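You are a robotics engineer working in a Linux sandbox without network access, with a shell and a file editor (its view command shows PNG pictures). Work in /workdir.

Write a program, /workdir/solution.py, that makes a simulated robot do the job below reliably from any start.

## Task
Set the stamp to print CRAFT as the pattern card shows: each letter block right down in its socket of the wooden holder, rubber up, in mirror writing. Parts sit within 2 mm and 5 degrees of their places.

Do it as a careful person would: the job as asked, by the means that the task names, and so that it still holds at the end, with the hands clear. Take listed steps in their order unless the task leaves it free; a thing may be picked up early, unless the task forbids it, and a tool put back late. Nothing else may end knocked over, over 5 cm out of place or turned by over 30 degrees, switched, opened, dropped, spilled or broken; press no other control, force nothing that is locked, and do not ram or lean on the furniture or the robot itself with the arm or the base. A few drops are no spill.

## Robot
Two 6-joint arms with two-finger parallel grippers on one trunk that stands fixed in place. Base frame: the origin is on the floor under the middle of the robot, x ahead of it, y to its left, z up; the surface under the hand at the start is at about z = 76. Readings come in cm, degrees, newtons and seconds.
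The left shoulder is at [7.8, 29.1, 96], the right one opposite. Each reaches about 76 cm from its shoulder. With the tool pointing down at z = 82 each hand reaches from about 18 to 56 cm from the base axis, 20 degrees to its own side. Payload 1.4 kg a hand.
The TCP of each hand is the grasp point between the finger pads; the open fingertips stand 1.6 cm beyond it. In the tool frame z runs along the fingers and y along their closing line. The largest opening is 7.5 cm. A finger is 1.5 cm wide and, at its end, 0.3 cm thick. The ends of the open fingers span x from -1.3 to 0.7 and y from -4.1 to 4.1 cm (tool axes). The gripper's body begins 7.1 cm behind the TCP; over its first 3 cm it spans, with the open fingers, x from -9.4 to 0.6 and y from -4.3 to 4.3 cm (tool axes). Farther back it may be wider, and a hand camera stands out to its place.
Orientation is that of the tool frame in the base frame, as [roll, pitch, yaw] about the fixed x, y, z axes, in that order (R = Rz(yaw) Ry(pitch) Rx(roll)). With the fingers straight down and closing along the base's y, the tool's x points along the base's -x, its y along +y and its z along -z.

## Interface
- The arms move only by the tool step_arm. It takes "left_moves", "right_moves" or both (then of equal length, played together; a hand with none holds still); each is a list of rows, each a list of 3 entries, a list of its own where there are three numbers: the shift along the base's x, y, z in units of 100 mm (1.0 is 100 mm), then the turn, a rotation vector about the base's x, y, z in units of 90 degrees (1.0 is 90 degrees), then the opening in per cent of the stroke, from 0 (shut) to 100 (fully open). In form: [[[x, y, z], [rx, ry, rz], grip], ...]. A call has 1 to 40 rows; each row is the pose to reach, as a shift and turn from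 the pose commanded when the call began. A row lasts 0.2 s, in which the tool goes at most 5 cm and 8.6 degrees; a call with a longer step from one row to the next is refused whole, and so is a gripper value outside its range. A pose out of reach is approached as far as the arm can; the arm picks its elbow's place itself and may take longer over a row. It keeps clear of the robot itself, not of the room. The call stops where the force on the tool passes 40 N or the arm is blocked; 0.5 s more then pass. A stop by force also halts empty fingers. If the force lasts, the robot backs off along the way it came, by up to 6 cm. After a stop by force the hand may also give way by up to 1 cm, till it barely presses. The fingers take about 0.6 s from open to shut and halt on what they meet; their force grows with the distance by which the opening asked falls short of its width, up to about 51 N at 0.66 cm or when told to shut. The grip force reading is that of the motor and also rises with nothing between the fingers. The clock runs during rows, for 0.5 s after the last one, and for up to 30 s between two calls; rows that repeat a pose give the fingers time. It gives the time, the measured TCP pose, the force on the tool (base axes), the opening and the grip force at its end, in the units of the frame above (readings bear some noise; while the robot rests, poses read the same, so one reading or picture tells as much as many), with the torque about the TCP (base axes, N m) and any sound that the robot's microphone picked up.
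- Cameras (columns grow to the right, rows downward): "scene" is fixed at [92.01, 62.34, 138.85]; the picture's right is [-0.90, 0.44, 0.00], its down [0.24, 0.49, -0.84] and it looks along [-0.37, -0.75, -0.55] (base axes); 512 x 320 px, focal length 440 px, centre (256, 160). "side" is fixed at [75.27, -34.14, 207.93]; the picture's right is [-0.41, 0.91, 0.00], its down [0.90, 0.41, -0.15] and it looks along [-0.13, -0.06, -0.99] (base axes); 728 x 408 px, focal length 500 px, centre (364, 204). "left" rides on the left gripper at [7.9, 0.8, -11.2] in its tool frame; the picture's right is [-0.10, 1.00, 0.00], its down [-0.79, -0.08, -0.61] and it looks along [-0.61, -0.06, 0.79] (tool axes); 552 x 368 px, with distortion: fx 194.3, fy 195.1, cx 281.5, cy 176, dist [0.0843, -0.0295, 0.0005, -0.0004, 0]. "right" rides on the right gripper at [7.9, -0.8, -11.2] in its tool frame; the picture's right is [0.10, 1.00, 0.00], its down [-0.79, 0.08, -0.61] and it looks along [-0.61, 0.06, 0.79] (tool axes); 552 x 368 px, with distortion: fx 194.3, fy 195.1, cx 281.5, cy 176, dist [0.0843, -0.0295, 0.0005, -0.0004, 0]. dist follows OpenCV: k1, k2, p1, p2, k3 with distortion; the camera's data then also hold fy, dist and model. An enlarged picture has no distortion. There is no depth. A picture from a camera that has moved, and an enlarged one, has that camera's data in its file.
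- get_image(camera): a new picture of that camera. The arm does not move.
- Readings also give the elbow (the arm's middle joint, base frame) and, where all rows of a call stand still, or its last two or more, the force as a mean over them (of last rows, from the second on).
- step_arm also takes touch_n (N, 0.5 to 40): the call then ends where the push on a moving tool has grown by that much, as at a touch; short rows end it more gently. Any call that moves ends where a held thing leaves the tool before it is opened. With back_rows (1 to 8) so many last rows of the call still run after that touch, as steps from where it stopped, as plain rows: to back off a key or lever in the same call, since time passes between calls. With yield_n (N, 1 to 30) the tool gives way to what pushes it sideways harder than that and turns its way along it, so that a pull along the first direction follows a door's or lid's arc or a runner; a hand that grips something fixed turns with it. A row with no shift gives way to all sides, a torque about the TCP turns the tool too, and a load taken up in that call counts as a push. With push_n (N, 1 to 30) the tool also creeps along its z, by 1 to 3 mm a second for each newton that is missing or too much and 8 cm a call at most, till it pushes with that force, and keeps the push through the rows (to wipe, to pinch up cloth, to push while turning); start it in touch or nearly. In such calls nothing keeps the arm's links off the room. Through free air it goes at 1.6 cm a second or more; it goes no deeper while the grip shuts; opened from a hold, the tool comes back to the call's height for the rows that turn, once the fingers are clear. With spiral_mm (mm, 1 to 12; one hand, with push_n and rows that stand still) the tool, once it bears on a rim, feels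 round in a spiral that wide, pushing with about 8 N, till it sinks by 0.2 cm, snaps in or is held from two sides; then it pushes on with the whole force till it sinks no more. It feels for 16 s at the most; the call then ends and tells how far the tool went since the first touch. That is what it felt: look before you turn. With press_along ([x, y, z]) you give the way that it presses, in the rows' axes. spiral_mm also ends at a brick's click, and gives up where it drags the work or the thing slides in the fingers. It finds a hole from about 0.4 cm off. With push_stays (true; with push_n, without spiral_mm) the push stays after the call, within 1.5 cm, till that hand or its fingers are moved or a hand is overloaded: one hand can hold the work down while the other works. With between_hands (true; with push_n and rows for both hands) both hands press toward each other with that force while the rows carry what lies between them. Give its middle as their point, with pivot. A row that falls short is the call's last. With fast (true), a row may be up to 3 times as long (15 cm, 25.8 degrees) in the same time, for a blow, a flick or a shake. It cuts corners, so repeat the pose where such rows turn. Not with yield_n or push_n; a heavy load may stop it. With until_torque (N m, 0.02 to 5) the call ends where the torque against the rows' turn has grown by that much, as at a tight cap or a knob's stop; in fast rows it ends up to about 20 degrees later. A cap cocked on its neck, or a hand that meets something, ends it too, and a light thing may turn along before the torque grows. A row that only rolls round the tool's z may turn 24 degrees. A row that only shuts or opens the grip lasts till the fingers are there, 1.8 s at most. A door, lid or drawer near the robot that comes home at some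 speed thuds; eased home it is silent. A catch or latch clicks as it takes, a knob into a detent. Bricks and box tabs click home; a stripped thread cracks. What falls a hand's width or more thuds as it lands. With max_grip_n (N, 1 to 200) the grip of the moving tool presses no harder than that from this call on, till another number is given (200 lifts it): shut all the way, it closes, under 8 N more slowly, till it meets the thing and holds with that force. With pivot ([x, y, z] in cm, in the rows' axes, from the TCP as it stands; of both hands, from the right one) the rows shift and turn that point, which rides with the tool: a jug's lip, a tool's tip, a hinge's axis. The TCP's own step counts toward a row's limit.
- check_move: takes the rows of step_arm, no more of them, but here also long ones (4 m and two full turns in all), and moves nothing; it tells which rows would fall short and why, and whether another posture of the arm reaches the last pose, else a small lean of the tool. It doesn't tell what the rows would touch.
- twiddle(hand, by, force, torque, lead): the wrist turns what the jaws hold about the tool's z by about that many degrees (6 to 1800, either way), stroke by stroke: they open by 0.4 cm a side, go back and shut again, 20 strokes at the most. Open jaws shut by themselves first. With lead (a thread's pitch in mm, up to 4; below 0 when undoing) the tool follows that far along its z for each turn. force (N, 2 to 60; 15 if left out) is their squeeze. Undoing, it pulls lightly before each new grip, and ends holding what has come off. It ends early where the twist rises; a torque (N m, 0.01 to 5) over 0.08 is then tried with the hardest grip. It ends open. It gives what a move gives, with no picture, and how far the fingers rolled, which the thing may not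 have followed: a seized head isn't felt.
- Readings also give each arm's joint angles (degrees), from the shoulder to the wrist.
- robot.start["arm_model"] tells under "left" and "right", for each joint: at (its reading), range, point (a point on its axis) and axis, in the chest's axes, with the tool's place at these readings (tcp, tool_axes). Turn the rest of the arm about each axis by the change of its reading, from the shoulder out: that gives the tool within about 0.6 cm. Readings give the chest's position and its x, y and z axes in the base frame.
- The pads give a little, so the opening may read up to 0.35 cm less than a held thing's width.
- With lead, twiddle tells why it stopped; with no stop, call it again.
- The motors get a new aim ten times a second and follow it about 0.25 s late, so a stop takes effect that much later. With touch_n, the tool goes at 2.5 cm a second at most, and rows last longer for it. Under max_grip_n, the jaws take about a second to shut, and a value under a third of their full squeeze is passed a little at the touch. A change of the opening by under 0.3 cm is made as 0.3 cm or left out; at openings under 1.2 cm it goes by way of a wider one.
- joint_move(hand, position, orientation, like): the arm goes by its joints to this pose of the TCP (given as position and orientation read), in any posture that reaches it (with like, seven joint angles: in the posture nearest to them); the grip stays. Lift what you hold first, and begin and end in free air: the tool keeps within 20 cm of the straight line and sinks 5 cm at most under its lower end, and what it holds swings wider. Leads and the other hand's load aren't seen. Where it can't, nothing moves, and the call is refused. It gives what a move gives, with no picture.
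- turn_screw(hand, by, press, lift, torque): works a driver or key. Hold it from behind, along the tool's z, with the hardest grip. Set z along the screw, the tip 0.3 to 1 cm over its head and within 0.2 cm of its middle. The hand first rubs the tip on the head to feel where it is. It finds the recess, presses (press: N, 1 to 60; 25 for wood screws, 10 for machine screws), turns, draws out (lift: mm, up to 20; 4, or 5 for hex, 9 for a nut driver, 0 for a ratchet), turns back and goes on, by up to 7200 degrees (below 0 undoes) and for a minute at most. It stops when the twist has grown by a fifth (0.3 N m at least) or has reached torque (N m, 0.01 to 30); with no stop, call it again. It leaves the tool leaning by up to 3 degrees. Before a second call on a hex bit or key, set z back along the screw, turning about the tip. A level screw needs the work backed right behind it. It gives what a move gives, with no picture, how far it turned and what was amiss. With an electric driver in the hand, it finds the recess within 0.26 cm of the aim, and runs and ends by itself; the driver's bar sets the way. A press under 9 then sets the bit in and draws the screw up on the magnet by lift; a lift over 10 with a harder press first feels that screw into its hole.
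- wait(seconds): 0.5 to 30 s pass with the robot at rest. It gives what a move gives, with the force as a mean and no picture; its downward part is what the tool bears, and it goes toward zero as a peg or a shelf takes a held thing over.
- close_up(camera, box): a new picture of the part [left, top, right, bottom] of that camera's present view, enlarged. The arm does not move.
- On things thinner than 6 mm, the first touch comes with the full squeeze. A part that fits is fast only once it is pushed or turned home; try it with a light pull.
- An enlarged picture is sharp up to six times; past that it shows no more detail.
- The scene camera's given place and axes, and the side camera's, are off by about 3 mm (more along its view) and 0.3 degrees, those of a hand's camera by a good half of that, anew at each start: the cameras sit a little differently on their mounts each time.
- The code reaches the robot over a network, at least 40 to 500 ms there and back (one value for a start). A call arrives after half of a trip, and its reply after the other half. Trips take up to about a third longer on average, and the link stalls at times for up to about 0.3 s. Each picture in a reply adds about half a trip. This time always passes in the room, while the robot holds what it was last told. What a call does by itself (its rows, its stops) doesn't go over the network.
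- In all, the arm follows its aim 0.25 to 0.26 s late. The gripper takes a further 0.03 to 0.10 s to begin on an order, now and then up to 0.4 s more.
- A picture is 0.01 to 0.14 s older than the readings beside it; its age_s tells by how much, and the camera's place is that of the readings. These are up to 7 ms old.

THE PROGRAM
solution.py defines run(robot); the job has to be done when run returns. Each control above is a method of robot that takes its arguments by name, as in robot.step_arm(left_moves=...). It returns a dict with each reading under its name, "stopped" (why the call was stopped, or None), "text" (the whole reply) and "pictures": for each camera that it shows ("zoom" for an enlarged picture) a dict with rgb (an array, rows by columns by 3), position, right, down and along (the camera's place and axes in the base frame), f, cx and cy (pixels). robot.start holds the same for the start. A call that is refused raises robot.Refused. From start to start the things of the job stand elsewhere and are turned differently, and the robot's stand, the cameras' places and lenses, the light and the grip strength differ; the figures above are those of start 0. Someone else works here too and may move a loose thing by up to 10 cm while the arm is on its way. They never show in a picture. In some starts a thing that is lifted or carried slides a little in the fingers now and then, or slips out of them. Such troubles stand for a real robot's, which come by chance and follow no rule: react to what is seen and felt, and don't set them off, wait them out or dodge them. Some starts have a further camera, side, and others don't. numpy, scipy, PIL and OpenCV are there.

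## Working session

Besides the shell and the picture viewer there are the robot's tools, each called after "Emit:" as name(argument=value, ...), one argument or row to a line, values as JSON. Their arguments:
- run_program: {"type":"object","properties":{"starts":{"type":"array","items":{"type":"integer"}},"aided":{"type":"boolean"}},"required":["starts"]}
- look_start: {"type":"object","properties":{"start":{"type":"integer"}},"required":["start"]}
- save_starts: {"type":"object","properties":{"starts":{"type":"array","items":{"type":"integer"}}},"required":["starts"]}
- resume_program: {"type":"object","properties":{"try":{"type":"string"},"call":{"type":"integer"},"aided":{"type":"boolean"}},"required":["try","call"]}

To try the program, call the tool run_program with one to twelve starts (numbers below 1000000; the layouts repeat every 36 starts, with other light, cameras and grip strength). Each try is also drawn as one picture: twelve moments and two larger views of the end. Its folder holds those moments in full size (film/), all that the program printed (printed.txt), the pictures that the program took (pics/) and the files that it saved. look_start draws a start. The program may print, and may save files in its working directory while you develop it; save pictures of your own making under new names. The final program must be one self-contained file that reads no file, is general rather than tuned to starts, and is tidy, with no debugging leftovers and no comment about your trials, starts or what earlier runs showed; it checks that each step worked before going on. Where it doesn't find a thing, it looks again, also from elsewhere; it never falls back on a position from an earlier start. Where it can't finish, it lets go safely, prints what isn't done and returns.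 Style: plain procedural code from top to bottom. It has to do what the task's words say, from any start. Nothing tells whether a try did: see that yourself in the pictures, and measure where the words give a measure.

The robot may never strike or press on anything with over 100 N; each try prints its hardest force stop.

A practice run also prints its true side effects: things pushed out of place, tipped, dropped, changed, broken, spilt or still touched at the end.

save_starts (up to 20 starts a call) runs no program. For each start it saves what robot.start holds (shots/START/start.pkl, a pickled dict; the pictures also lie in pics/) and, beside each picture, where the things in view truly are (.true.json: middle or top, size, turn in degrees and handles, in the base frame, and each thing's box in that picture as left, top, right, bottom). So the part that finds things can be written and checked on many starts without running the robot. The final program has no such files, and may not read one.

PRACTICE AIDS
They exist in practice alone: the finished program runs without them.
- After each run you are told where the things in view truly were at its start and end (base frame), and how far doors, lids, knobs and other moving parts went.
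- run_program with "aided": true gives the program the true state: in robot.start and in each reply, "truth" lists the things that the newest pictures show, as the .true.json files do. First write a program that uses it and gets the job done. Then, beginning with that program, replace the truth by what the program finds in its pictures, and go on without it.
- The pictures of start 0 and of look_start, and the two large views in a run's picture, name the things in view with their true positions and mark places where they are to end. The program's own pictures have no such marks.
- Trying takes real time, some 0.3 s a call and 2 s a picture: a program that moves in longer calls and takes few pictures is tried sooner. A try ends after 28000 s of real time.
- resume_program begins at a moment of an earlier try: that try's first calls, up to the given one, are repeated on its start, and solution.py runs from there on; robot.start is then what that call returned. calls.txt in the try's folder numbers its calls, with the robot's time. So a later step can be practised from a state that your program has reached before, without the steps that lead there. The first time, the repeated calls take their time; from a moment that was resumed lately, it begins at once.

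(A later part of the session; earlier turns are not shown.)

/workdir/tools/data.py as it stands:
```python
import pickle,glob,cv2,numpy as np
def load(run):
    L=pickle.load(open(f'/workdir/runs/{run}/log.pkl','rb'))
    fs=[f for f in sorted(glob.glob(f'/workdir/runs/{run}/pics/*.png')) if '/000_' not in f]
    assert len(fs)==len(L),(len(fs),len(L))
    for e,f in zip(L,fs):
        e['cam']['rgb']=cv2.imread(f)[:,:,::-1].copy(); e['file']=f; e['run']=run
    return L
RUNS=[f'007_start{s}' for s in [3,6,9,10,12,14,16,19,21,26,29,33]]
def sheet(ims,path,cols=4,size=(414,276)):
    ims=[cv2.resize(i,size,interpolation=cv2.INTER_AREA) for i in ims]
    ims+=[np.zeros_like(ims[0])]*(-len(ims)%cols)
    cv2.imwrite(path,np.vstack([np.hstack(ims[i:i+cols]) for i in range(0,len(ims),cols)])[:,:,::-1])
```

```bash
cd /workdir && cat src/20_vision.py src/25_holder.py
```

```text
# ---------------------------------------------------------------- pictures

def table_colour(rgb):
    """The colour in which a camera sees the table, scaled to a red of 1."""
    hue, saturation, value = cv2.split(cv2.cvtColor(np.float32(rgb) / 255, cv2.COLOR_RGB2HSV))
    colour = np.median(rgb[(abs(hue - 180) > 160) & (abs(saturation - 0.41) < 0.19) & (value > 0.3)], 0)
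    return colour / colour[0]


def make_view(picture, camera, table):
    """An undistorted picture with its camera's pose, and its colours measured against the table's."""
    rgb = cv2.GaussianBlur(np.float32(picture["rgb"] / table / 255), (0, 0), 0.7)
    smooth = cv2.GaussianBlur(rgb, (0, 0), 0.7)
    hue, saturation, _ = cv2.split(cv2.cvtColor(smooth, cv2.COLOR_RGB2HSV))
    return {"rgb": rgb * TABLE_TINT, "hue": (hue + 30) % 360 - 30, "saturation": saturation,
            "value": (smooth * TABLE_TINT).max(2), "hidden": np.zeros(hue.shape, np.uint8), "camera": camera,
            "f": picture["f"], "centre": np.array([picture["cx"], picture["cy"]]) - 0.5}


def project(view, points):
    local = carry(inv(view["camera"]), points)
    return local[..., :2] / np.maximum(local[..., 2:], 0.1) * view["f"] + view["centre"]


def on_level(view, pixels, height):
    """Where the rays through these pixels meet the level plane at that height."""
    flat = (np.asarray(pixels) - view["centre"]) / view["f"]
    rays = np.concatenate([flat, np.ones_like(flat[..., :1])], -1) @ view["camera"][:3, :3].T
    eye = view["camera"][:3, 3]
    return eye + rays * ((height - eye[2]) / np.minimum(rays[..., 2:], -0.02))


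def sample(image, pixels, outside=0.0):
    flat = np.float32(pixels).reshape(-1, pixels.shape[-2], 2)
    values = cv2.remap(np.float32(image), flat, None, cv2.INTER_LINEAR, borderValue=(outside,) * 3)
    return values.reshape(pixels.shape[:-1] + image.shape[2:])


def cover(view, solids, margin):
    """Mask of what convex solids, each given by its corners, cover in a view."""
    mask = np.zeros(view["hue"].shape, np.uint8)
    for points in solids:
        hull = cv2.convexHull(np.int32(np.round(project(view, points))))
        cv2.fillConvexPoly(mask, hull, 1)
        cv2.polylines(mask, [hull], True, 1, 2 * margin + 1)
    return mask


def coloured(view, name):
    """How much each pixel has one of the named colours, from 0 to 1."""
    low, high, least = COLOURS[name]
    return (ramp(view["hue"], low - 2, low + 2) * ramp(view["hue"], high + 2, high - 2)
            * ramp(view["saturation"], least - 0.05, least + 0.05) * ramp(view["value"], 0.03, 0.07))


def dark(view):
    """How much each pixel looks like the holder's black sockets or a rubber letter."""
    level = np.percentile(view["value"], 85)
    return ramp(view["value"], 0.6 * level, 0.42 * level) * coloured(view, "grey") * ramp(view["saturation"], 0.6, 0.5)


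# ---------------------------------------------------------------- fitting outlines

def outline(view, points, radius):
    """Points along the outline of a convex solid: in space, in the picture, and their outward normals."""
    pixels = project(view, points)
    hull = cv2.convexHull(np.float32(pixels), returnPoints=False).ravel()
    places, normals = [], []
    for a, b in zip(hull, np.roll(hull, -1)):
        along = pixels[b] - pixels[a]
        length = norm(along)
        for share in np.linspace(3, length - 3, int(np.clip(length / 4, 0, 60))) / length:
            places.append(points[a] + share * (points[b] - points[a]))
            normals.append([along[1] / length, -along[0] / length])
    places, normals = np.reshape(places, (-1, 3)), np.reshape(normals, (-1, 2))
    depth = (places - view["camera"][:3, 3]) @ view["camera"][:3, 2]
    return places, project(view, places) + normals * (radius * view["f"] / depth)[:, None], normals


def edge_offsets(view, inside, pixels, normals, reach):
    """How far along each normal the part's edge lies, and whether one is there."""
    offsets = np.arange(-reach - 3, reach + 3.1, 0.5)
    line = pixels[:, None] + offsets[:, None] * normals[:, None]
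    aside = normals[:, None, ::-1] * [1.2, -1.2]
    rgb = sum(sample(view["rgb"], line + k * aside) for k in (-1, 0, 1))
    member = sum(sample(inside, line + k * aside) for k in (-1, 0, 1)) / 3
    slope = norm(rgb[:, 7:-5] - rgb[:, 5:-7], axis=2)
    within, beyond = member[:, 1:-11], member[:, 11:-1]
    merit = slope * within * (1.15 - beyond)
    best = merit.argmax(1)[:, None]
    weight = slope ** 3 * (abs(np.arange(slope.shape[1]) - best) <= 2) + 1e-12
    found = (np.take_along_axis(merit, best, 1) > 0.03) & (np.take_along_axis(within, best, 1) > 0.5)
    seen = ((line[:, [0, -1]] > 1) & (line[:, [0, -1]] < np.array(inside.shape[::-1]) - 2)).all((1, 2))
    return (weight * offsets[6:-6]).sum(1) / weight.sum(1), found[:, 0], seen


def fit_outline(view, pose, parts, spread, reach):
    """Refine a pose until the outlines of its parts lie on the picture's edges.

    A part is (corners, edge radius, map of its colour, corners of what covers it). Returns the
    pose and the share of the visible outline that found its edge.
    """
    prior, share = pose, 0.0
    for reach in np.ceil(np.maximum(reach * np.array([1, 1, 0.6, 0.4, 0.2, 0, 0]), 2)):
        slopes, gaps, total = [], [], 0
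        for points, radius, inside, covers in parts:
            places, pixels, normals = outline(view, carry(pose, points), radius)
            if len(places) == 0:
                continue
            gap, found, seen = edge_offsets(view, inside, pixels, normals, reach)
            seen &= sample(view["hidden"] | cover(view, [carry(pose, c) for c in covers], 2), pixels) < 0.5
            total += seen.sum()
            moved = carry(nudged(pose, np.eye(6) * 0.01) @ inv(pose), places)
            slope = ((project(view, moved) - project(view, places)) * normals).sum(2).T / 0.01
            slopes.append(slope[found & seen])
            gaps.append(gap[found & seen])
        if sum(map(len, gaps)) < 12:
            return pose, 0.0
        slopes, gaps = np.vstack(slopes), np.concatenate(gaps)
        stiffness, step = np.diag(1 / np.square(spread)), np.zeros(6)
        for width in reach * np.array([1, 0.6, 0.4, 0.3]):
            weighted = slopes.T / (1 + ((gaps - slopes @ step) / width) ** 2) ** 2 / reach
            step = np.linalg.solve(weighted @ slopes + stiffness,
                                   weighted @ gaps + stiffness @ difference(prior, pose))
        pose = nudged(pose, step)
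        share = (abs(gaps - slopes @ step) < 1).sum() / total
    return pose, share


# ---------------------------------------------------------------- blocks

def window(view, place, size):
    """A small square view, 96 pixels and that many cm wide, round a place."""
    scale = 96 / (size * view["f"] / norm(place - view["camera"][:3, 3]))
    shift = 47.5 - scale * project(view, place[None])[0]
    warp = np.array([[scale, 0, shift[0]], [0, scale, shift[1]]])
    small = {key: cv2.warpAffine(view[key], warp, (96, 96), flags=cv2.INTER_NEAREST, borderValue=border)
             for key, border in (("hue", 0), ("saturation", 0), ("value", 0), ("hidden", 1))}
    return {**small, "camera": view["camera"], "f": view["f"] * scale, "centre": view["centre"] * scale + shift}


def letter_strokes(letter):
    """The corners of each straight stroke of a raised letter."""
    strokes = []
    for line in GLYPHS[letter]:
        for a, b in zip(line, line[1:]):
            box = corners(norm(np.subtract(b, a)) / 2 + 0.1, 0.16, PAD[2], LETTER_TOP)
            heading = np.degrees(np.arctan2(b[1] - a[1], b[0] - a[0]))
            strokes.append(carry(frame(turn(Z, heading), [(a[0] + b[0]) / 2, (a[1] + b[1]) / 2, 0]), box))
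    return strokes


def paint_block(view, poses, strokes):
    """For each pose a picture of the block: 1 for its body, 2 for its pad, 3 for its letter."""
    solids = np.array([BODY_CORNERS * 0.98, PAD_CORNERS] + strokes)
    pixels = np.int32(16 * project(view, carry(poses, solids.reshape(-1, 3)))).reshape(len(poses), -1, 8, 2)
    facing = carry(inv(poses), view["camera"][None, :3, 3])[:, 0, 2] > BODY[2]
    labels = np.zeros((len(poses),) + view["hue"].shape, np.uint8)
    for label, shapes, front in zip(labels, pixels, facing):
        for i in range(len(solids))[::1 if front else -1]:
            cv2.fillConvexPoly(label, cv2.convexHull(shapes[i]), min(i + 1, 3), cv2.LINE_8, 4)
    return labels


def block_scores(view, maps, poses, strokes=()):
    """How much of the picture a block in each pose explains."""
    labels = paint_block(view, poses, list(strokes)).reshape(len(poses), -1)
    return sum((labels == kind + 1) @ fitness.ravel() for kind, fitness in enumerate(maps))


def letter_match(view, letter, pose):
    """Correlation between the pad's brightness and the letter, or 0 where the pad can't be seen."""
    label = paint_block(view, pose[None], letter_strokes(letter))[0] * (view["hidden"] == 0)
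    face = cv2.erode(np.uint8(label >= 2), np.ones((3, 3))) > 0
    if (label[face] == 2).sum() < 20 or (label[face] == 3).sum() < 20:
        return 0.0
    return float(np.corrcoef(view["value"][face], label[face] == 2)[0, 1])


def block_parts(view, letter, pose):
    """The parts of a block whose outlines can be seen."""
    letter_box = corners(0.75, 1.0, PAD[2], LETTER_TOP)
    body = BODY_CORNERS - EDGE_RADIUS * np.sign(BODY_CORNERS)
    eye = carry(inv(pose), view["camera"][None, :3, 3])[0]
    parts = [(body, EDGE_RADIUS, coloured(view, letter), [PAD_CORNERS, letter_box] if eye[2] > BODY[2] else [])]
    if eye[2] - PAD[2] > 0.15 * norm(eye):
        parts.append((PAD_CORNERS, 0, coloured(view, "pad"), [letter_box]))
    return parts


def search(score_of, poses, spread, keep):
    """The best poses after a random local search round the most promising of these."""
    dice = np.random.default_rng(0)
    poses = poses[np.argsort(-score_of(poses))[:keep]]
    for width in (1, 1, 0.8, 0.6, 0.5, 0.4, 0.3, 0.2):
        steps = dice.normal(size=(len(poses) * 25, 6)) * spread * width
        steps[::25] = 0
        tries = nudged(np.repeat(poses, 25, 0), steps)
        scores = score_of(tries).reshape(-1, 25)
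        poses = tries.reshape(-1, 25, 4, 4)[np.arange(len(poses)), scores.argmax(1)]
        poses = poses[np.argsort(-scores.max(1))[:max(4, int(0.8 * len(poses)))]]
    return poses


def fit_block(view, letter, guesses, expected=None):
    """The block's pose in a view, starting from guesses, with measures of how sure it is.

    Where the picture doesn't tell on which side the rubber is, the expected pose decides.
    """
    middle = np.median(guesses[:, :3, 3], 0)
    small = window(view, middle, 7.5)
    rubber, pale = dark(small), coloured(small, "pad")
    maps = [np.float32((fitness - 0.5) * (1 - small["hidden"]) * 2 * (7.5 / 96) ** 2)
            for fitness in (coloured(small, letter) * (1 - rubber), np.maximum(pale, 0.6 * rubber),
                            np.maximum(0.8 * pale, rubber))]
    reach = 0.25 * view["f"] / norm(middle - view["camera"][:3, 3])
    fits = []
    for pose in search(lambda poses: block_scores(small, maps, poses), guesses, [0.15, 0.15, 0.4, 5, 5, 5], 14):
        for _ in range(2):
            pose, share = fit_outline(view, pose, block_parts(view, letter, pose), [1, 1, 1, 10, 10, 10], reach)
            twins = pose @ TWINS
            matches = np.array([letter_match(small, letter, twin) for twin in twins])
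            scores = block_scores(small, maps, twins, letter_strokes(letter))
            if expected is not None:
                scores += 0.4 * (angle_between(twins, expected) < 45)
            faces = scores.reshape(4, 2).max(1)
            face = faces.argmax()
            best = 2 * face + (scores + matches)[2 * face:2 * face + 2].argmax()
            pose = twins[best]
            if face == 0:
                break
        fits.append({"pose": pose, "share": share, "merit": scores[best] + 3 * share + 2 * matches[best],
                     "sure": faces[face] - np.sort(faces)[-2], "match": matches[best], "score": scores[best]})
    return max(fits, key=lambda fit: fit["merit"])


def resting_poses(view, middle):
    """Every way in which a block can rest with its coloured sides centred on that pixel."""
    place = on_level(view, middle, TABLE + 1.8)
    poses = frame(turn(Z, np.arange(0, 180, 10))[:, None] @ RESTS, place).reshape(-1, 4, 4)
    small = window(view, place, 7.5)
    centres = np.array([np.argwhere(label == 1).mean(0)[::-1] for label in paint_block(small, poses, [])])
    return shifted(poses, place - on_level(small, centres, TABLE + 1.8))


def patches(view, letter):
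    """The middles of the patches of a block's colour that are about as large as a block."""
    mask = (coloured(view, letter) > 0.5) & (view["hidden"] == 0)
    _, _, stats, middles = cv2.connectedComponentsWithStats(np.uint8(mask))
    places = on_level(view, middles, TABLE + 1.8)
    scale = (places - view["camera"][:3, 3]) @ view["camera"][:3, 2] / view["f"]
    areas = stats[:, cv2.CC_STAT_AREA] * scale ** 2
    likely = (areas > 0.6) & (areas < 40) & (stats[:, 2:4].max(1) * scale < 9) & on_table(places)
    return [middles[i] for i in np.argsort(-areas) if i > 0 and likely[i]]


def on_table(places):
    return (abs(places[..., :2] - [48, 0]) < [32, 48]).all(-1)


def find_block(view, letter, expected=None):
    """The best fit of a letter's block anywhere in a close view, or None."""
    fits = [fit_block(view, letter, resting_poses(view, middle), expected) for middle in patches(view, letter)[:3]]
    fits = [fit for fit in fits if fit["share"] > 0.55 and fit["score"] > 3.5]
    return max(fits, key=lambda fit: fit["merit"], default=None)


def levelled(view, letter, pose):
    """The pose refitted with one face level, if it is nearly so."""
    up = pose[:3, abs(pose[2, :3]).argmax()]
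    tilt = np.degrees(np.cross(up * np.sign(up[2]), Z))
    if norm(tilt) > 8:
        return pose
    pose = nudged(pose, np.concatenate([np.zeros(3), tilt]))
    return fit_outline(view, pose, block_parts(view, letter, pose), [1, 1, 1, 0.1, 0.1, 10], 4)[0]


# ---------------------------------------------------------------- holder and card

def socket(letter):
    """The pose, in the holder's frame, of a letter's block when it is right down."""
    return frame(place=[(2 - WORD.index(letter)) * PITCH, 0, BODY[2] - SOCKET_DEPTH])


def agreement(view, marks):
    """A score for poses of a thing, from groups of its points, each with a map of what should be seen there."""
    marks = [(fitness * (1 - view["hidden"]), points) for fitness, points in marks]
    return lambda poses: sum(sample(fitness, project(view, carry(poses, points))).mean(1) for fitness, points in marks)


def holder_score(view, seated):
    along = np.linspace(-2.35, 2.35, 15) * PITCH
    black = dark(view)
    inside = np.maximum.reduce([black] + [coloured(view, name) for name in seated + ["pad"] * bool(seated)])
    marks = [(0.8 * (inside - 0.5), lattice(along, (-1.3, 0, 1.3), [0])),
             (0.4 * (black - 0.5), lattice(along, [-1.6], [-0.5])),
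             (0.4 * (0.5 - black), lattice((-8.1, 8.1), np.linspace(-1.5, 1.5, 8), [0])),
             (0.4 * (0.5 - black), lattice(along, (-2.9, 2.9), [-1.3]))]
    marks += [(0.3 * (coloured(view, letter) - 0.3), carry(socket(letter), lattice((-0.6, 0.6), [-1.4], (0.2, 0.9))))
              for letter in seated]
    return agreement(view, marks)


def holder_parts(view, seated):
    """The holder's black parts, each covered by the other and by the blocks seated in it."""
    blocks = [carry(socket(letter), corners(BODY[0], BODY[1], SOCKET_DEPTH - BODY[2], LETTER_TOP)) for letter in seated]
    black, inset = dark(view), [0.99, 0.97, 1]
    return [(WALLS, 0, black, blocks + [PLATE * inset]), (PLATE, 0, black, blocks + [WALLS * inset])]


def fit_holder(view, guesses, seated):
    """The holder's pose in a view, starting from guesses, or None."""
    if len(guesses) == 0:
        return None
    score_of, parts, fits = holder_score(view, seated), holder_parts(view, seated), []
    for pose in search(score_of, guesses, [0.4, 0.4, 0.4, 0.5, 0.5, 3], 8)[:3]:
        for reach in np.array([0.5, 0.25]) * view["f"] / norm(pose[:3, 3] - view["camera"][:3, 3]):
            pose, share = fit_outline(view, pose, parts, [2, 2, 2, 3, 3, 10], reach)
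        ends = project(view, carry(pose, lattice((-7.3, -6.6, 6.6, 7.3), [-1.68], [-0.5])))
        wrong = (abs(sample(dark(view), ends) - [0, 1, 1, 0]) > 0.7) & (sample(view["hidden"], ends) < 0.5)
        if share > 0.7 and not wrong.any():
            fits.append((share + score_of(pose[None])[0], pose))
    return max(fits, key=lambda fit: fit[0])[1] if fits else None


def holder_guesses(view):
    """Poses of the holder on each dark patch of a view."""
    places = on_level(view, np.argwhere((dark(view) > 0.5) & (view["hidden"] == 0))[:, ::-1], TABLE + RIM - 0.5)
    places = np.unique(np.round(places[on_table(places), :2] / 0.8), axis=0) * 0.8
    places = np.column_stack([places, np.full(len(places), TABLE + RIM)])[::len(places) // 800 + 1]
    return frame(turn(Z, np.arange(-175, 0, 7))[:, None], places).reshape(-1, 4, 4)


def find_card(view):
    """The pose of the middle of the card's foot in a wide view, or None."""
    def face(across, shares):
        return np.array([(x, (share - 1) * CARD[1], share * CARD[2]) for x in across for share in shares])

    pale = coloured(view, "pad") * (1 - dark(view))
    marks = [(pale - 0.5, np.vstack([face(np.linspace(-9, 9, 10), (0.04, 0.34)), face((-9.5, 9.5), (0.2, 0.5, 0.7, 0.9))])),
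             (0.5 - pale, np.vstack([face((-11, 11), (0.05, 0.3, 0.6, 0.9)), face(np.linspace(-9, 9, 7), [-0.1])]))]
    marks += [(0.3 * cv2.dilate(coloured(view, letter), np.ones((5, 5))),
               face((2 - i) * 3.45 + np.array([-1.2, 1.2]), (0.5, 0.6, 0.7))) for i, letter in enumerate(WORD)]
    score_of = agreement(view, marks)
    places = lattice(np.arange(26, 70, 2), np.arange(-60, 60, 2), [TABLE])
    guesses = frame(turn(Z, np.arange(-140, -35, 10))[:, None], places).reshape(-1, 4, 4)
    poses = search(score_of, guesses, [1, 1, 0, 0, 0, 4], 10)
    return poses[0] if score_of(poses[:1])[0] > 1.1 else None
```

```bash
cd /workdir && cat src/30_motion.py src/35_plan.py src/40_look.py
```

```text
# ---------------------------------------------------------------- moving an arm

class Trouble(Exception):
    """A step didn't work out."""


def camera_pose(picture):
    axes = np.column_stack([picture["right"], picture["down"], picture["along"]])
    return frame(Rotation.from_matrix(axes).as_matrix(), picture["position"])


def make_arm(robot, hand):
    """An arm's state. Its true joint angles are the ones read plus the offsets."""
    picture = robot.start["pictures"][hand]
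    arm = {"robot": robot, "hand": hand, "offsets": np.zeros(6), "bias": np.zeros(6), "held": None,
           "lens": picture, "table": table_colour(picture["rgb"])}
    take_readings(arm, robot.start)
    arm.update(command=arm["read"], grip=min(arm["opening"], STROKE), mount=inv(tool(arm)) @ camera_pose(picture))
    return arm


def take_readings(arm, reply):
    hand = arm["hand"]
    rotation = Rotation.from_euler("xyz", reply[hand + "_orientation"], degrees=True).as_matrix()
    arm.update(read=inverse(hand, frame(rotation, reply[hand + "_position"])), opening=reply[hand + "_opening"])


def joints(arm):
    return arm["read"] + arm["offsets"]


def aimed(arm):
    return arm["command"] + arm["offsets"] - arm["bias"]


def tool(arm):
    return forward(arm["hand"], joints(arm))


def send(arm, commands, grips):
    """Play joint commands and openings, one a row."""
    hand = arm["hand"]
    for first in range(0, len(commands), 40):
        part = slice(first, first + 40)
        steps = difference(forward(hand, commands[part]), forward(hand, arm["command"]))
        rows = [[list(step[:3] / 10), list(step[3:] / 90), 100 * grip / STROKE] for step, grip in zip(steps, grips[part])]
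        reply = arm["robot"].step_arm(**{hand + "_moves": rows})
        take_readings(arm, reply)
        arm["command"] = commands[part][-1]
        if reply["stopped"]:
            arm["command"] = arm["read"]
            raise Trouble("the %s arm was stopped: %s" % (hand, reply["stopped"]))


def play(arm, aims, pace=0.7):
    """Lead the joints through these aims, at that share of the greatest speed."""
    commands = [arm["command"]]
    for command in np.clip(np.array(aims) - arm["offsets"] + arm["bias"], JOINT_LOW, JOINT_HIGH):
        poses = forward(arm["hand"], np.linspace(commands[-1], command, 11))
        step = difference(poses[1:], poses[:-1])
        rows = 10 * max(norm(step[:, :3], axis=1).max() / 5, norm(step[:, 3:], axis=1).max() / 8.6,
                        abs(command - commands[-1]).max() / 86) / pace
        commands += list(np.linspace(commands[-1], command, int(rows) + 2)[1:])
    send(arm, np.array(commands[1:]), np.full(len(commands) - 1, arm["grip"]))


def set_grip(arm, opening, rows=2):
    grips = np.linspace(arm["opening"], opening, rows + 1)[1:]
    arm["grip"] = opening
    send(arm, np.tile(arm["command"], (rows + 1, 1)), np.clip(np.append(grips, opening), 0, STROKE))


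def drive(arm, goal, pace=0.25, which=ALL_JOINTS):
    """Move some joints straight to a goal, aiming ahead by what friction holds each one back."""
    start = joints(arm)
    lead = FRICTION * np.clip((goal - start) / 0.4, -1, 1)
    play(arm, np.where(which, [start + 0.8 * lead] + [goal + lead] * 3, aimed(arm)), pace)


def reach(arm, pose, tolerance=np.inf):
    """Take the tool a short way to a pose, and correct it until it is that near."""
    for _ in range(4):
        drive(arm, inverse(arm["hand"], pose))
        if norm(tool(arm)[:3, 3] - pose[:3, 3]) < tolerance:
            break


def settle(arm, goal, which=ALL_JOINTS):
    """Bring some joints exactly to a goal, by a fading wobble that frees them from friction."""
    sizes = np.linspace(2.1, 0.7, 10) * (-1) ** np.arange(10)
    wobble = np.repeat(np.outer(sizes, [0.48, 1.2, -0.95, 0.66, 0.62, 0.58]), 2, 0)
    play(arm, np.where(which, goal + np.vstack([wobble, np.zeros((2, 6))]), aimed(arm)), 0.98)
    arm["bias"] = arm["bias"] + 0.5 * which * np.clip(goal - joints(arm), -1.5, 1.5)


def lift(arm, height=HOVER):
    reach(arm, shifted(tool(arm), height * Z))


# ---------------------------------------------------------------- keeping clear

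def gripper_points():
    """Points on the hand in the tool frame, and the share of the opening by which each moves along y."""
    heights = np.concatenate([np.linspace(1.6, -2, 7), np.linspace(-3, -7, 4)])
    cuts = zip(heights, *(np.interp(-heights, -FINGER[:, 0], FINGER[:, k]) for k in (1, 2, 3)))
    finger = np.vstack([lattice(np.linspace(back, front, 3), [thick], [z]) for z, back, front, thick in cuts])
    housing = np.vstack([lattice(np.linspace(-10, 1, 5), np.linspace(-5, 5, 5), [-6.6]),
                         lattice((-10.5, -4.5, 1.5), (-5.8, 5.8), (-9, -12)), lattice([-10.5], [0], (-10, -14, -18)),
                         lattice((6, 10.2), (-3, 0, 3), (-9.3, -13))])
    return np.vstack([finger, finger * [1, -1, 1], housing]), np.repeat([0.5, -0.5, 0], [len(finger)] * 2 + [len(housing)])


def obstacles(world, skip):
    """Boxes round the known things, each as its pose and its half sizes."""
    blocks = [pose for letter, pose in world["blocks"].items() if letter != skip]
    blocks += [world["holder"] @ socket(letter) for letter in world["seated"]]
    boxes = [(pose @ frame(place=0.14 * Z), BODY + 0.14 * Z) for pose in blocks]
    if world["holder"] is not None:
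        boxes.append((shifted(world["holder"], -RIM / 2 * Z), [7.3, 2.2, RIM / 2]))
    if world["card"] is not None:
        boxes += [(shifted(world["card"], CARD[2] * (1 - share) / 2 * Z), CARD * [1, share + 0.25, (1 - share) / 2])
                  for share in (0, 0.25, 0.5, 0.75)]
    return boxes


def clearance(world, tools, openings, skip=None, held=None):
    """For each pose of the tool, how near the hand and what it holds come to the table or a thing."""
    points, slides = gripper_points()
    if held is not None:
        block = carry(held, lattice((-1, 0, 1), (-1, 0, 1), (-1, 1)) * BODY)
        points, slides = np.vstack([points, block]), np.append(slides, np.zeros(len(block)))
    points = carry(tools, points + np.multiply.outer(np.multiply.outer(openings, slides), Y))
    gaps = points[..., 2] - TABLE + 0.3
    for pose, half in obstacles(world, skip):
        near = (points[..., 2] < pose[2, 3] + max(half) + 3) & (abs(points[..., 0] - pose[0, 3]) < norm(half) + 3)
        outside = abs(carry(inv(pose), points[near])) - half
        gaps[near] = np.minimum(gaps[near], norm(np.maximum(outside, 0), axis=1) + np.minimum(outside.max(1), 0))
    return gaps.min(-1)


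def tool_costs(world, arm, tools, openings, skip):
    """How awkward each pose of the tool is; infinite if it, or the way up from it, is barred."""
    shape, tools = tools.shape[:-2], tools.reshape(-1, 4, 4)
    lean = np.degrees(np.arccos(np.clip(-tools[:, 2, 2], -1, 1)))
    chosen = np.flatnonzero(lean < 62)
    angles = inverse(arm["hand"], np.array([tools[chosen], shifted(tools[chosen], HOVER * Z)]))
    room = np.minimum(leeway(angles), leeway(angles - arm["offsets"])).min(0)
    chosen, room = chosen[room > 2], room[room > 2]
    gap = clearance(world, tools[chosen], np.broadcast_to(openings, shape).ravel()[chosen], skip)
    costs = np.full(len(tools), np.inf)
    costs[chosen] = np.where(gap > 0, (lean[chosen] / 40) ** 2 + ramp(room, 14, 2) + 5 * ramp(gap, 1.1, 0) ** 2, np.inf)
    return costs.reshape(shape)


def travel(world, arm, goal):
    """Take an arm to these joint angles, as high as is needed to pass over everything."""
    for other in world["arms"]:
        if other is not arm:
            park(world, other)
    start = joints(arm)
    letter, held = arm["held"] or (None, None)
    for rise in np.outer([0, 3, 6, 10, 15, 21, 28], SHOULDER):
        path = forward(arm["hand"], np.linspace(start - rise, goal - rise, 40))
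        if clearance(world, path, arm["opening"], letter, held).min() > 2.5:
            break
    lead = FRICTION * np.clip((goal - start) / 0.4, -1, 1)
    if rise.any():
        lead[1] = FRICTION[1]
    play(arm, [start - rise, goal - rise] + [goal + lead] * 4)


def park(world, arm):
    """Put an arm up and out of the other one's way."""
    side = np.sign(BASES[arm["hand"]][1])
    goal = inverse(arm["hand"], pointing([25, 38 * side, 100], 20 * side, 5))
    if abs(goal - joints(arm)).max() > 10:
        travel({**world, "arms": []}, arm, goal)


# ---------------------------------------------------------------- planning grasps

def grasp_poses():
    """Poses of the tool in a block's frame: four ways to lay the jaws on its sides, every 10 degrees round."""
    rotations = turn(Z, [0, 90, 180, 270])[:, None] @ DOWN @ turn(Y, np.arange(0, 360, 10))
    return frame(rotations, -rotations @ FINGERTIP)


def opening_for(tools, block):
    """The opening that leaves the fingers room on both sides of a block."""
    return 2 * abs(np.einsum("...i,...ij->...j", tools[..., :3, 1], block[..., :3, :3])) @ BODY + FINGER_ROOM


def free_spots(world, letter):
    """Some places on the bare table with much room round them, within reach."""
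    room = cv2.distanceTransform(np.uint8(world["free"]), cv2.DIST_L2, 5).ravel() * CELL
    for pose, half in obstacles(world, letter):
        room = np.minimum(room, norm(np.maximum(abs(carry(inv(pose), CELLS)) - half, 0), axis=1))
    ranges = np.array([norm(CELLS[:, :2] - base[:2], axis=1) for base in BASES.values()])
    merit = np.minimum(room, 7) - 0.25 * np.maximum(ranges.max(0) - 42, 0)
    merit[(room < 3.2) | (ranges.min(0) < 24) | (ranges.min(0) > 52)] = -np.inf
    spots = []
    while len(spots) < 10 and merit.max() > -np.inf:
        spots.append(CELLS[merit.argmax()])
        merit[norm(CELLS - spots[-1], axis=1) < 6] = -np.inf
    return np.reshape(spots, (-1, 3))


def socket_costs(world, arm, letter, grasps):
    """How awkward it is to set a block into its socket with each of these grasps."""
    tools = shifted(world["holder"] @ socket(letter) @ grasps, 1.5 * Z)
    square = (abs(grasps[..., 0, 1]) > 0.99) & (grasps[..., 2, 2] < -0.72) & (grasps[..., 1, 0] < 0)
    lean = np.degrees(np.arcsin(np.clip(grasps[..., 1, 2], -1, 1)))
    costs = tool_costs({**world, "seated": []}, arm, tools, 2 * BODY[0] - 0.6, letter)
    costs += np.where(leeway(inverse(arm["hand"], shifted(tools, -2 * Z)) - arm["offsets"]) > 2, 0, np.inf)
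    return np.where(square, costs + ((lean - 5) / 18) ** 2, np.inf)


def make_plan(world, letter):
    """The cost of getting a block into its socket, from each grasp and from each rest on a free spot.

    Putting it down and taking it anew hands it to the other arm, turns it, or rolls it over.
    """
    grasps = grasp_poses()
    heights = np.outer(abs(RESTS[:, 2]) @ BODY + [0, 0, 0, 0, 0, LETTER_TOP - BODY[2]], Z)
    rests = frame(turn(Z, np.arange(0, 360, 20))[:, None] @ RESTS, free_spots(world, letter)[:, None, None] + heights)
    rests = rests.reshape(-1, 4, 4)
    tools = rests[:, None, None] @ grasps
    steps = [tool_costs(world, arm, tools, opening_for(grasps, np.eye(4)), letter) for arm in world["arms"]]
    from_grasp = [socket_costs(world, arm, letter, grasps) for arm in world["arms"]]
    for _ in range(4):
        from_rest = REGRASP + np.min([(step + cost).min((1, 2)) for step, cost in zip(steps, from_grasp)], 0)
        for i, step in enumerate(steps):
            put = (step + from_rest[:, None, None]).min(0, initial=np.inf)
            tipped = [np.roll(put, tip // 10, 1) + tipping_cost(tip) for tip in TIPS]
            from_grasp[i] = np.min([from_grasp[i]] + tipped, 0)
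    return {"from_grasp": from_grasp, "rests": rests, "from_rest": from_rest}


def tipping_cost(tip):
    return (tip / 17) ** 2


def choose_grasp(world, plan, letter):
    """The arm, the pose of its tool and the opening with which to take a block."""
    block = world["blocks"][letter]
    askew = np.array([0, -14, 14, -28, 28, -40, 40])
    tools = frame(turn(Z, askew) @ block[:3, :3], block[:3, 3])[:, None, None] @ grasp_poses()
    openings = opening_for(tools, block)
    costs = []
    for arm, onward in zip(world["arms"], plan["from_grasp"]):
        cost = tool_costs(world, arm, tools, openings, letter) + onward + 2 * np.sqrt(abs(askew))[:, None, None]
        costs.append(cost + 0.7 * ramp(angle_between(tools, tool(arm)), 0, 25))
    best = np.unravel_index(np.argmin(costs), np.shape(costs))
    if np.isinf(np.min(costs)):
        raise Trouble("no way to take block " + letter)
    print("  grasp", letter, world["arms"][best[0]]["hand"], "askew", askew[best[1]], "k", best[2], "phi", best[3] * 10, "cost %.1f" % np.min(costs), "lean %.0f" % np.degrees(np.arccos(-tools[best[1:]][2, 2])), inverse(world["arms"][best[0]]["hand"], tools[best[1:]]))  # DEBUG
    return world["arms"][best[0]], tools[best[1:]], openings[best[1:]]


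def choose_rest(world, plan, arm):
    """The cost of the best way to put the held block down, and the pose of the tool for it."""
    letter, held = arm["held"]
    tools = plan["rests"][:, None] @ inv(held)
    pivot = frame(place=held[:3, 3])
    tools = tools @ pivot @ frame(turn(Y, TIPS)) @ inv(pivot)
    tools = shifted(tools, (TABLE - carry(tools @ held, BODY_CORNERS)[..., 2].min(-1))[..., None] * Z)
    costs = tool_costs(world, arm, tools, arm["opening"] + FINGER_ROOM, letter)
    costs += plan["from_rest"][:, None] + tipping_cost(TIPS)
    best = np.unravel_index(costs.argmin(), costs.shape)
    print("  rest", plan["rests"][best[0]][:3, 3], "up", plan["rests"][best[0]][2, :3], "tip", TIPS[best[1]], "cost %.1f" % costs.min(), "lean %.0f" % np.degrees(np.arccos(-tools[best][2, 2])), inverse(arm["hand"], tools[best]))  # DEBUG
    return costs[best], tools[best], plan["rests"][best[0]]


# ---------------------------------------------------------------- looking

def hand_solids(opening):
    """The hand as convex solids in the tool frame."""
    solids = [lattice((-9.4, 0.7), (-4.8, 4.8), (-5.9, -15))]
    for side in (-1, 1):
        cuts = [lattice((back, front), side * (opening / 2 + np.array([0, thick])), [z]) for z, back, front, thick in FINGER]
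        solids += [np.vstack(pair) for pair in zip(cuts, cuts[1:])]
    return solids


def hide(view, solids, margin):
    """The view with what these solids cover, and that many cm round them, marked as hidden."""
    distance = norm(np.mean(solids[-1], 0) - view["camera"][:3, 3])
    return {**view, "hidden": view["hidden"] | cover(view, solids, int(margin * view["f"] / distance))}


def look(arm, place=None, width=None):
    """A view from the hand's camera: all that it sees, or a part about that wide round a place."""
    lens, hand = arm["lens"], arm["hand"]
    middle = half = np.array(lens["rgb"].shape[1::-1]) / 2
    if place is not None:
        local = carry(inv(tool(arm) @ arm["mount"]), place[None])[0]
        flat = local[:2] / max(local[2], 1)
        spread = np.polyval([lens["dist"][1], lens["dist"][0], 1], min(flat @ flat, 2))
        part = half / np.clip(2 * half[0] * local[2] / (width * lens["f"]), 1, 6)
        middle = np.clip([lens["cx"], lens["cy"]] + lens["f"] * spread * flat, part, 2 * half - part)
        half = part
    box = [int(round(edge)) for edge in np.concatenate([middle - half, middle + half])]
    picture = arm["robot"].close_up(camera=hand, box=box)["pictures"]["zoom"]
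    arm["read"] = inverse(hand, camera_pose(picture) @ inv(arm["mount"]))
    view = make_view(picture, tool(arm) @ arm["mount"], arm["table"])
    solids = hand_solids(arm["opening"]) + ([carry(arm["held"][1], BODY_CORNERS * [1, 1, 1.15])] if arm["held"] else [])
    return hide(view, [carry(tool(arm), solid) for solid in solids], 0.3)


def view_from(world, arm, place, roll, distance):
    """Bring the camera to about that distance from a place, with the hand rolled aside by that angle."""
    heading = np.degrees(np.arctan2(*(place - BASES[arm["hand"]])[1::-1]))
    rotations = turn(Z, heading) @ turn(Y, -np.arange(0, 55, 6))[:, None] @ turn(Z, roll) @ DOWN
    further = np.arange(0, 45, 4)
    targets = arm["mount"][:3, 3] + np.outer(distance + further, turn(Y, -18) @ Z)
    tools = frame(rotations, place - (rotations @ targets[..., None])[..., 0])
    costs = tool_costs(world, arm, tools, arm["opening"], None) + further / 8
    costs[clearance(world, tools, arm["opening"]) < 2.5] = np.inf
    if np.isinf(costs.min()):
        return False
    travel(world, arm, inverse(arm["hand"], tools[np.unravel_index(costs.argmin(), costs.shape)]))
    return True


def see_holder(world, arm, anywhere):
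    """Find the holder from where the arm is, near its known place or anywhere. True if it was found."""
    rough = world["holder"]
    if anywhere:
        view = look(arm)
        guesses = holder_guesses(view)
        if len(guesses) == 0:
            return False
        rough = search(holder_score(view, world["seated"]), guesses, [0.4, 0.4, 0.3, 0, 0, 3], 10)[0]
    view = look(arm, rough[:3, 3], 21)
    pose = fit_holder(view, np.tile(rough, (8, 1, 1)), world["seated"])
    print("  holder", None if pose is None else difference(pose, frame(turn(Z, -90))))  # DEBUG
    if pose is not None:
        world["holder"] = pose
    return pose is not None


def card_face(world):
    return carry(world["card"], np.vstack([corners(CARD[0], CARD[1], 0, 0), corners(CARD[0], 0, 0, CARD[2])]))


def see_blocks(world, arm, letters):
    """Look over all that the arm's camera sees for these blocks, the card and the bare table."""
    view = look(arm)
    if world["card"] is None:
        world["card"] = find_card(view)
    if world["card"] is not None:
        view = hide(view, [card_face(world)], 1.0)
    bare = (view["saturation"] < 0.17) & (view["value"] > 0.12) & (view["hidden"] == 0)
    world["free"] |= sample(bare, project(view, CELLS.reshape(GRID + (3,)))) > 0.5
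    found = {}
    for letter in letters:
        for middle in patches(view, letter)[:5]:
            place = on_level(view, middle, TABLE + 1.8)
            if any(norm(place - fit["pose"][:3, 3]) < 2.5 for fit in found.values()):
                continue
            close = look(arm, place, 12)
            fit = find_block(close, letter, world["blocks"].get(letter))
            print("  saw", letter, place, fit and {k: np.round(v[:3, 3] if k == "pose" else v, 2).tolist() for k, v in fit.items()})  # DEBUG
            if fit and abs(fit["pose"][2, 3] - TABLE - 2.5) < 3.5 and (letter not in found or fit["merit"] > found[letter]["merit"]):
                found[letter] = {**fit, "pose": levelled(close, letter, fit["pose"])}
                if fit["match"] > 0.6:
                    break
    return found


def lookouts(arm):
    """Joint angles from which an arm sees its half of the table, the most telling first."""
    side = np.sign(BASES[arm["hand"]][1])
    places = [(33, 13, 110, -10, 20), (30, 12, 100, -10, 0), (30, 26, 105, 5, 10), (38, 2, 104, -35, 15)]
    return [inverse(arm["hand"], pointing([x, side * y, z], side * heading, lean)) for x, y, z, heading, lean in places]


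def calibrate(world, arm):
    """Find the offsets of an arm's joint readings from three views of the holder."""
    hand, known = arm["hand"], world["holder"]
    for goal in lookouts(arm):
        travel(world, arm, goal)
        if not see_holder(world, arm, True):
            continue
        sights = [(arm["read"], inv(tool(arm)) @ world["holder"])]
        for roll in (40, -40, 0):
            if view_from(world, arm, world["holder"][:3, 3], roll, 25) and see_holder(world, arm, True):
                sights.append((arm["read"], inv(tool(arm)) @ world["holder"]))
        readings, seen = (np.array(column) for column in zip(*sights))
        spread = np.outer(norm(seen[:, :3, 3], axis=1) + 15, [1, 1, 1.7, 0, 0, 0]) / 200 + [0, 0, 0, 1.2, 1.2, 0.5]

        def holder_at(values):
            return frame(turn(Z, values[8]), [values[6], values[7], TABLE + RIM])

        def errors(values):
            misfit = difference(forward(hand, readings + values[:6]) @ seen, holder_at(values)) / spread
            tie = [] if known is None else np.tanh(difference(holder_at(values), known) / 0.6)
            return np.concatenate([misfit.ravel(), values[:6] / ENCODER_ERROR, tie])

        first = difference(world["holder"], np.eye(4))
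        result = least_squares(errors, np.concatenate([arm["offsets"], first[[0, 1, 5]]]))
        print("calibrated", hand, len(sights), result.x, abs(result.fun).max())  # DEBUG
        if len(sights) >= 3 and abs(result.fun).max() < 5:
            arm["offsets"], world["holder"] = result.x[:6], holder_at(result.x)
            return
    raise Trouble("the holder can't be made out")


def survey(world, wanted):
    """Look for blocks from one lookout after the other, till each of them is recognised."""
    best = {}
    for number in range(4):
        for arm in world["arms"]:
            unsure = [letter for letter in wanted if letter not in best or best[letter]["match"] < 0.6]
            if number < 2 and (unsure or world["card"] is None) or set(wanted) - set(best):
                travel(world, arm, lookouts(arm)[number])
                for letter, fit in see_blocks(world, arm, unsure).items():
                    if letter not in best or fit["merit"] + fit["sure"] > best[letter]["merit"] + best[letter]["sure"]:
                        best[letter] = fit
                        world["blocks"][letter] = fit["pose"]
```

```bash
cd /workdir && cat dev/survey.py dev/log.py tools/replay.py tools/build.py tools/truth.py
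```

```text
import pickle
def run(robot):
    np.set_printoptions(precision=2,suppress=True,linewidth=170)
    arms=[make_arm(robot,h) for h in ("right","left")]
    world={"arms":arms,"blocks":{},"holder":None,"card":None,"seated":[],"free":np.zeros(GRID,bool)}
    for arm in arms: set_grip(arm,0)
    for arm in arms: calibrate(world,arm)
    survey(world,list(WORD+SPARE_LETTERS))
    print(world['card'],world['holder'])
    pickle.dump({**world,'arms':[{k:v for k,v in a.items() if k!='robot'} for a in arms]},open('world.pkl','wb'))
    play(arms[1],[inverse('left',pointing([30,22,104],-60,25))]*3)
    play(arms[0],[inverse('right',pointing([38,4,88],25,0))]*5)
    set_grip(arms[1],7.5)
    v=look(arms[1],tool(arms[0])[:3,3]+3*Z,26); v['tool']=tool(arms[0]); pickle.dump({k:v[k] for k in('camera','f','centre','tool')},open('side.pkl','wb'))


# ---- development logging
import pickle
np.set_printoptions(precision=2, suppress=True, linewidth=170)
CALLS, COUNT = [], [0]
_make_view = make_view
def make_view(picture, camera, table):
    view = _make_view(picture, camera, table)
    view["n"], view["table"] = COUNT[0], table
    COUNT[0] += 1
    return view
def _slim(x):
    if isinstance(x, dict) and "hue" in x:
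        return {"view": x.get("n"), "table": x.get("table"), "camera": x["camera"], "f": x["f"], "centre": x["centre"], "hidden": cv2.imencode(".png", x["hidden"])[1]}
    if isinstance(x, np.ndarray) and x.size > 4000: return x[::len(x) // 200]
    return x
def _logged(function):
    def wrapper(*args):
        result = function(*args)
        CALLS.append((function.__name__, [_slim(a) for a in args], result))
        return result
    return wrapper
for _name in ("fit_holder", "find_block", "find_card", "fit_held", "fit_seated", "spot_is_bare"):
    if _name in globals(): globals()[_name] = _logged(globals()[_name])
_print = print
def print(*args): _print("[%d]" % (COUNT[0] - 1), *args)
_run = run
def run(robot):
    try: _run(robot)
    finally: pickle.dump(CALLS, open("calls.pkl", "wb"))
import sys,glob,pickle,time; sys.path.insert(0,'/workdir/tools')
from data import sheet
for f in sorted(glob.glob('/workdir/src/*.py')): exec(open(f).read())
np.set_printoptions(precision=2,suppress=True,linewidth=170)
def files(run): return sorted(glob.glob(f'/workdir/runs/{run}/pics/*_zoom.png'))
def thaw(run,v):
    rgb=cv2.imread(files(run)[v['view']])[:,:,::-1]
    w=make_view({'rgb':rgb,'f':v['f'],'cx':v['centre'][0]+.5,'cy':v['centre'][1]+.5},v['camera'],v['table']); w['hidden']=cv2.imdecode(v['hidden'],0); w['n']=v['view']; return w
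def calls(run,names=None,ns=None):
    for name,args,res in pickle.load(open(f'/workdir/runs/{run}/calls.pkl','rb')):
        if (names is None or name in names) and (ns is None or args[0]['view'] in ns): yield name,[thaw(run,args[0])]+args[1:],res
def draw(view,pose,solids,k=1,colour=(0,255,255),im=None):
    if im is None:
        im=cv2.resize((np.clip(view['rgb'],0,1)*255).astype(np.uint8),None,fx=k,fy=k,interpolation=cv2.INTER_CUBIC)
        im[cv2.Canny(cv2.resize(view['hidden'],None,fx=k,fy=k)*255,1,2)>0]=(0,255,0); cv2.putText(im,str(view.get('n')),(5,30*k),0,k,(255,255,255),2*k)
    if pose is not None:
        for s in solids:
            p=(project(view,carry(pose,s))+.5)*k-.5
            cv2.polylines(im,[cv2.convexHull(np.int32(p*16))],True,colour,1,cv2.LINE_AA,4)
    return im
BS=[BODY_CORNERS,corners(PAD[0],PAD[1],PAD[2],PAD[2])]
def overlay(name,args,res,k=1):
    v=args[0]
    if name=='fit_holder': return draw(v,res,[WALLS,PLATE],k)
    if name=='find_card': return draw(v,res,[np.vstack([corners(10,4.8,0,0),corners(10,0,0,11.1)])],k)
    if isinstance(res,dict): res=res['pose']
    return draw(v,res if isinstance(res,np.ndarray) and res.shape==(4,4) else None,BS,k)
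if __name__=='__main__':
    run=sys.argv[1]; ns=eval(sys.argv[2]) if len(sys.argv)>2 else None; cols=int(sys.argv[3]) if len(sys.argv)>3 else 4
    k=2 if cols<4 else 1
    ims=[overlay(*c,k) for c in calls(run,None,ns)]
    sheet(ims[:cols*6],'/workdir/out/a.png',cols,(1800//cols,1800//cols*372//552)); print(len(ims))
import sys,glob
parts=sorted(glob.glob('/workdir/src/*.py'))
if len(sys.argv)>1 and sys.argv[1].isdigit(): parts=[p for p in parts if int(p.split('/')[-1][:2])<=int(sys.argv[1])]; sys.argv.pop(1)
open('/workdir/solution.py','w').write(''.join(open(p).read() for p in parts+sys.argv[1:]).rstrip()+'\n')
import json,glob,pickle,numpy as np
def truth(s):
    T={}
    for f in sorted(glob.glob(f'/workdir/shots/{s}/pics/*.true.json')):
        for t in json.load(open(f))['things']:
            T.setdefault(t['name'],t)
    return T
def start(s): return pickle.load(open(f'/workdir/shots/{s}/start.pkl','rb'))
```

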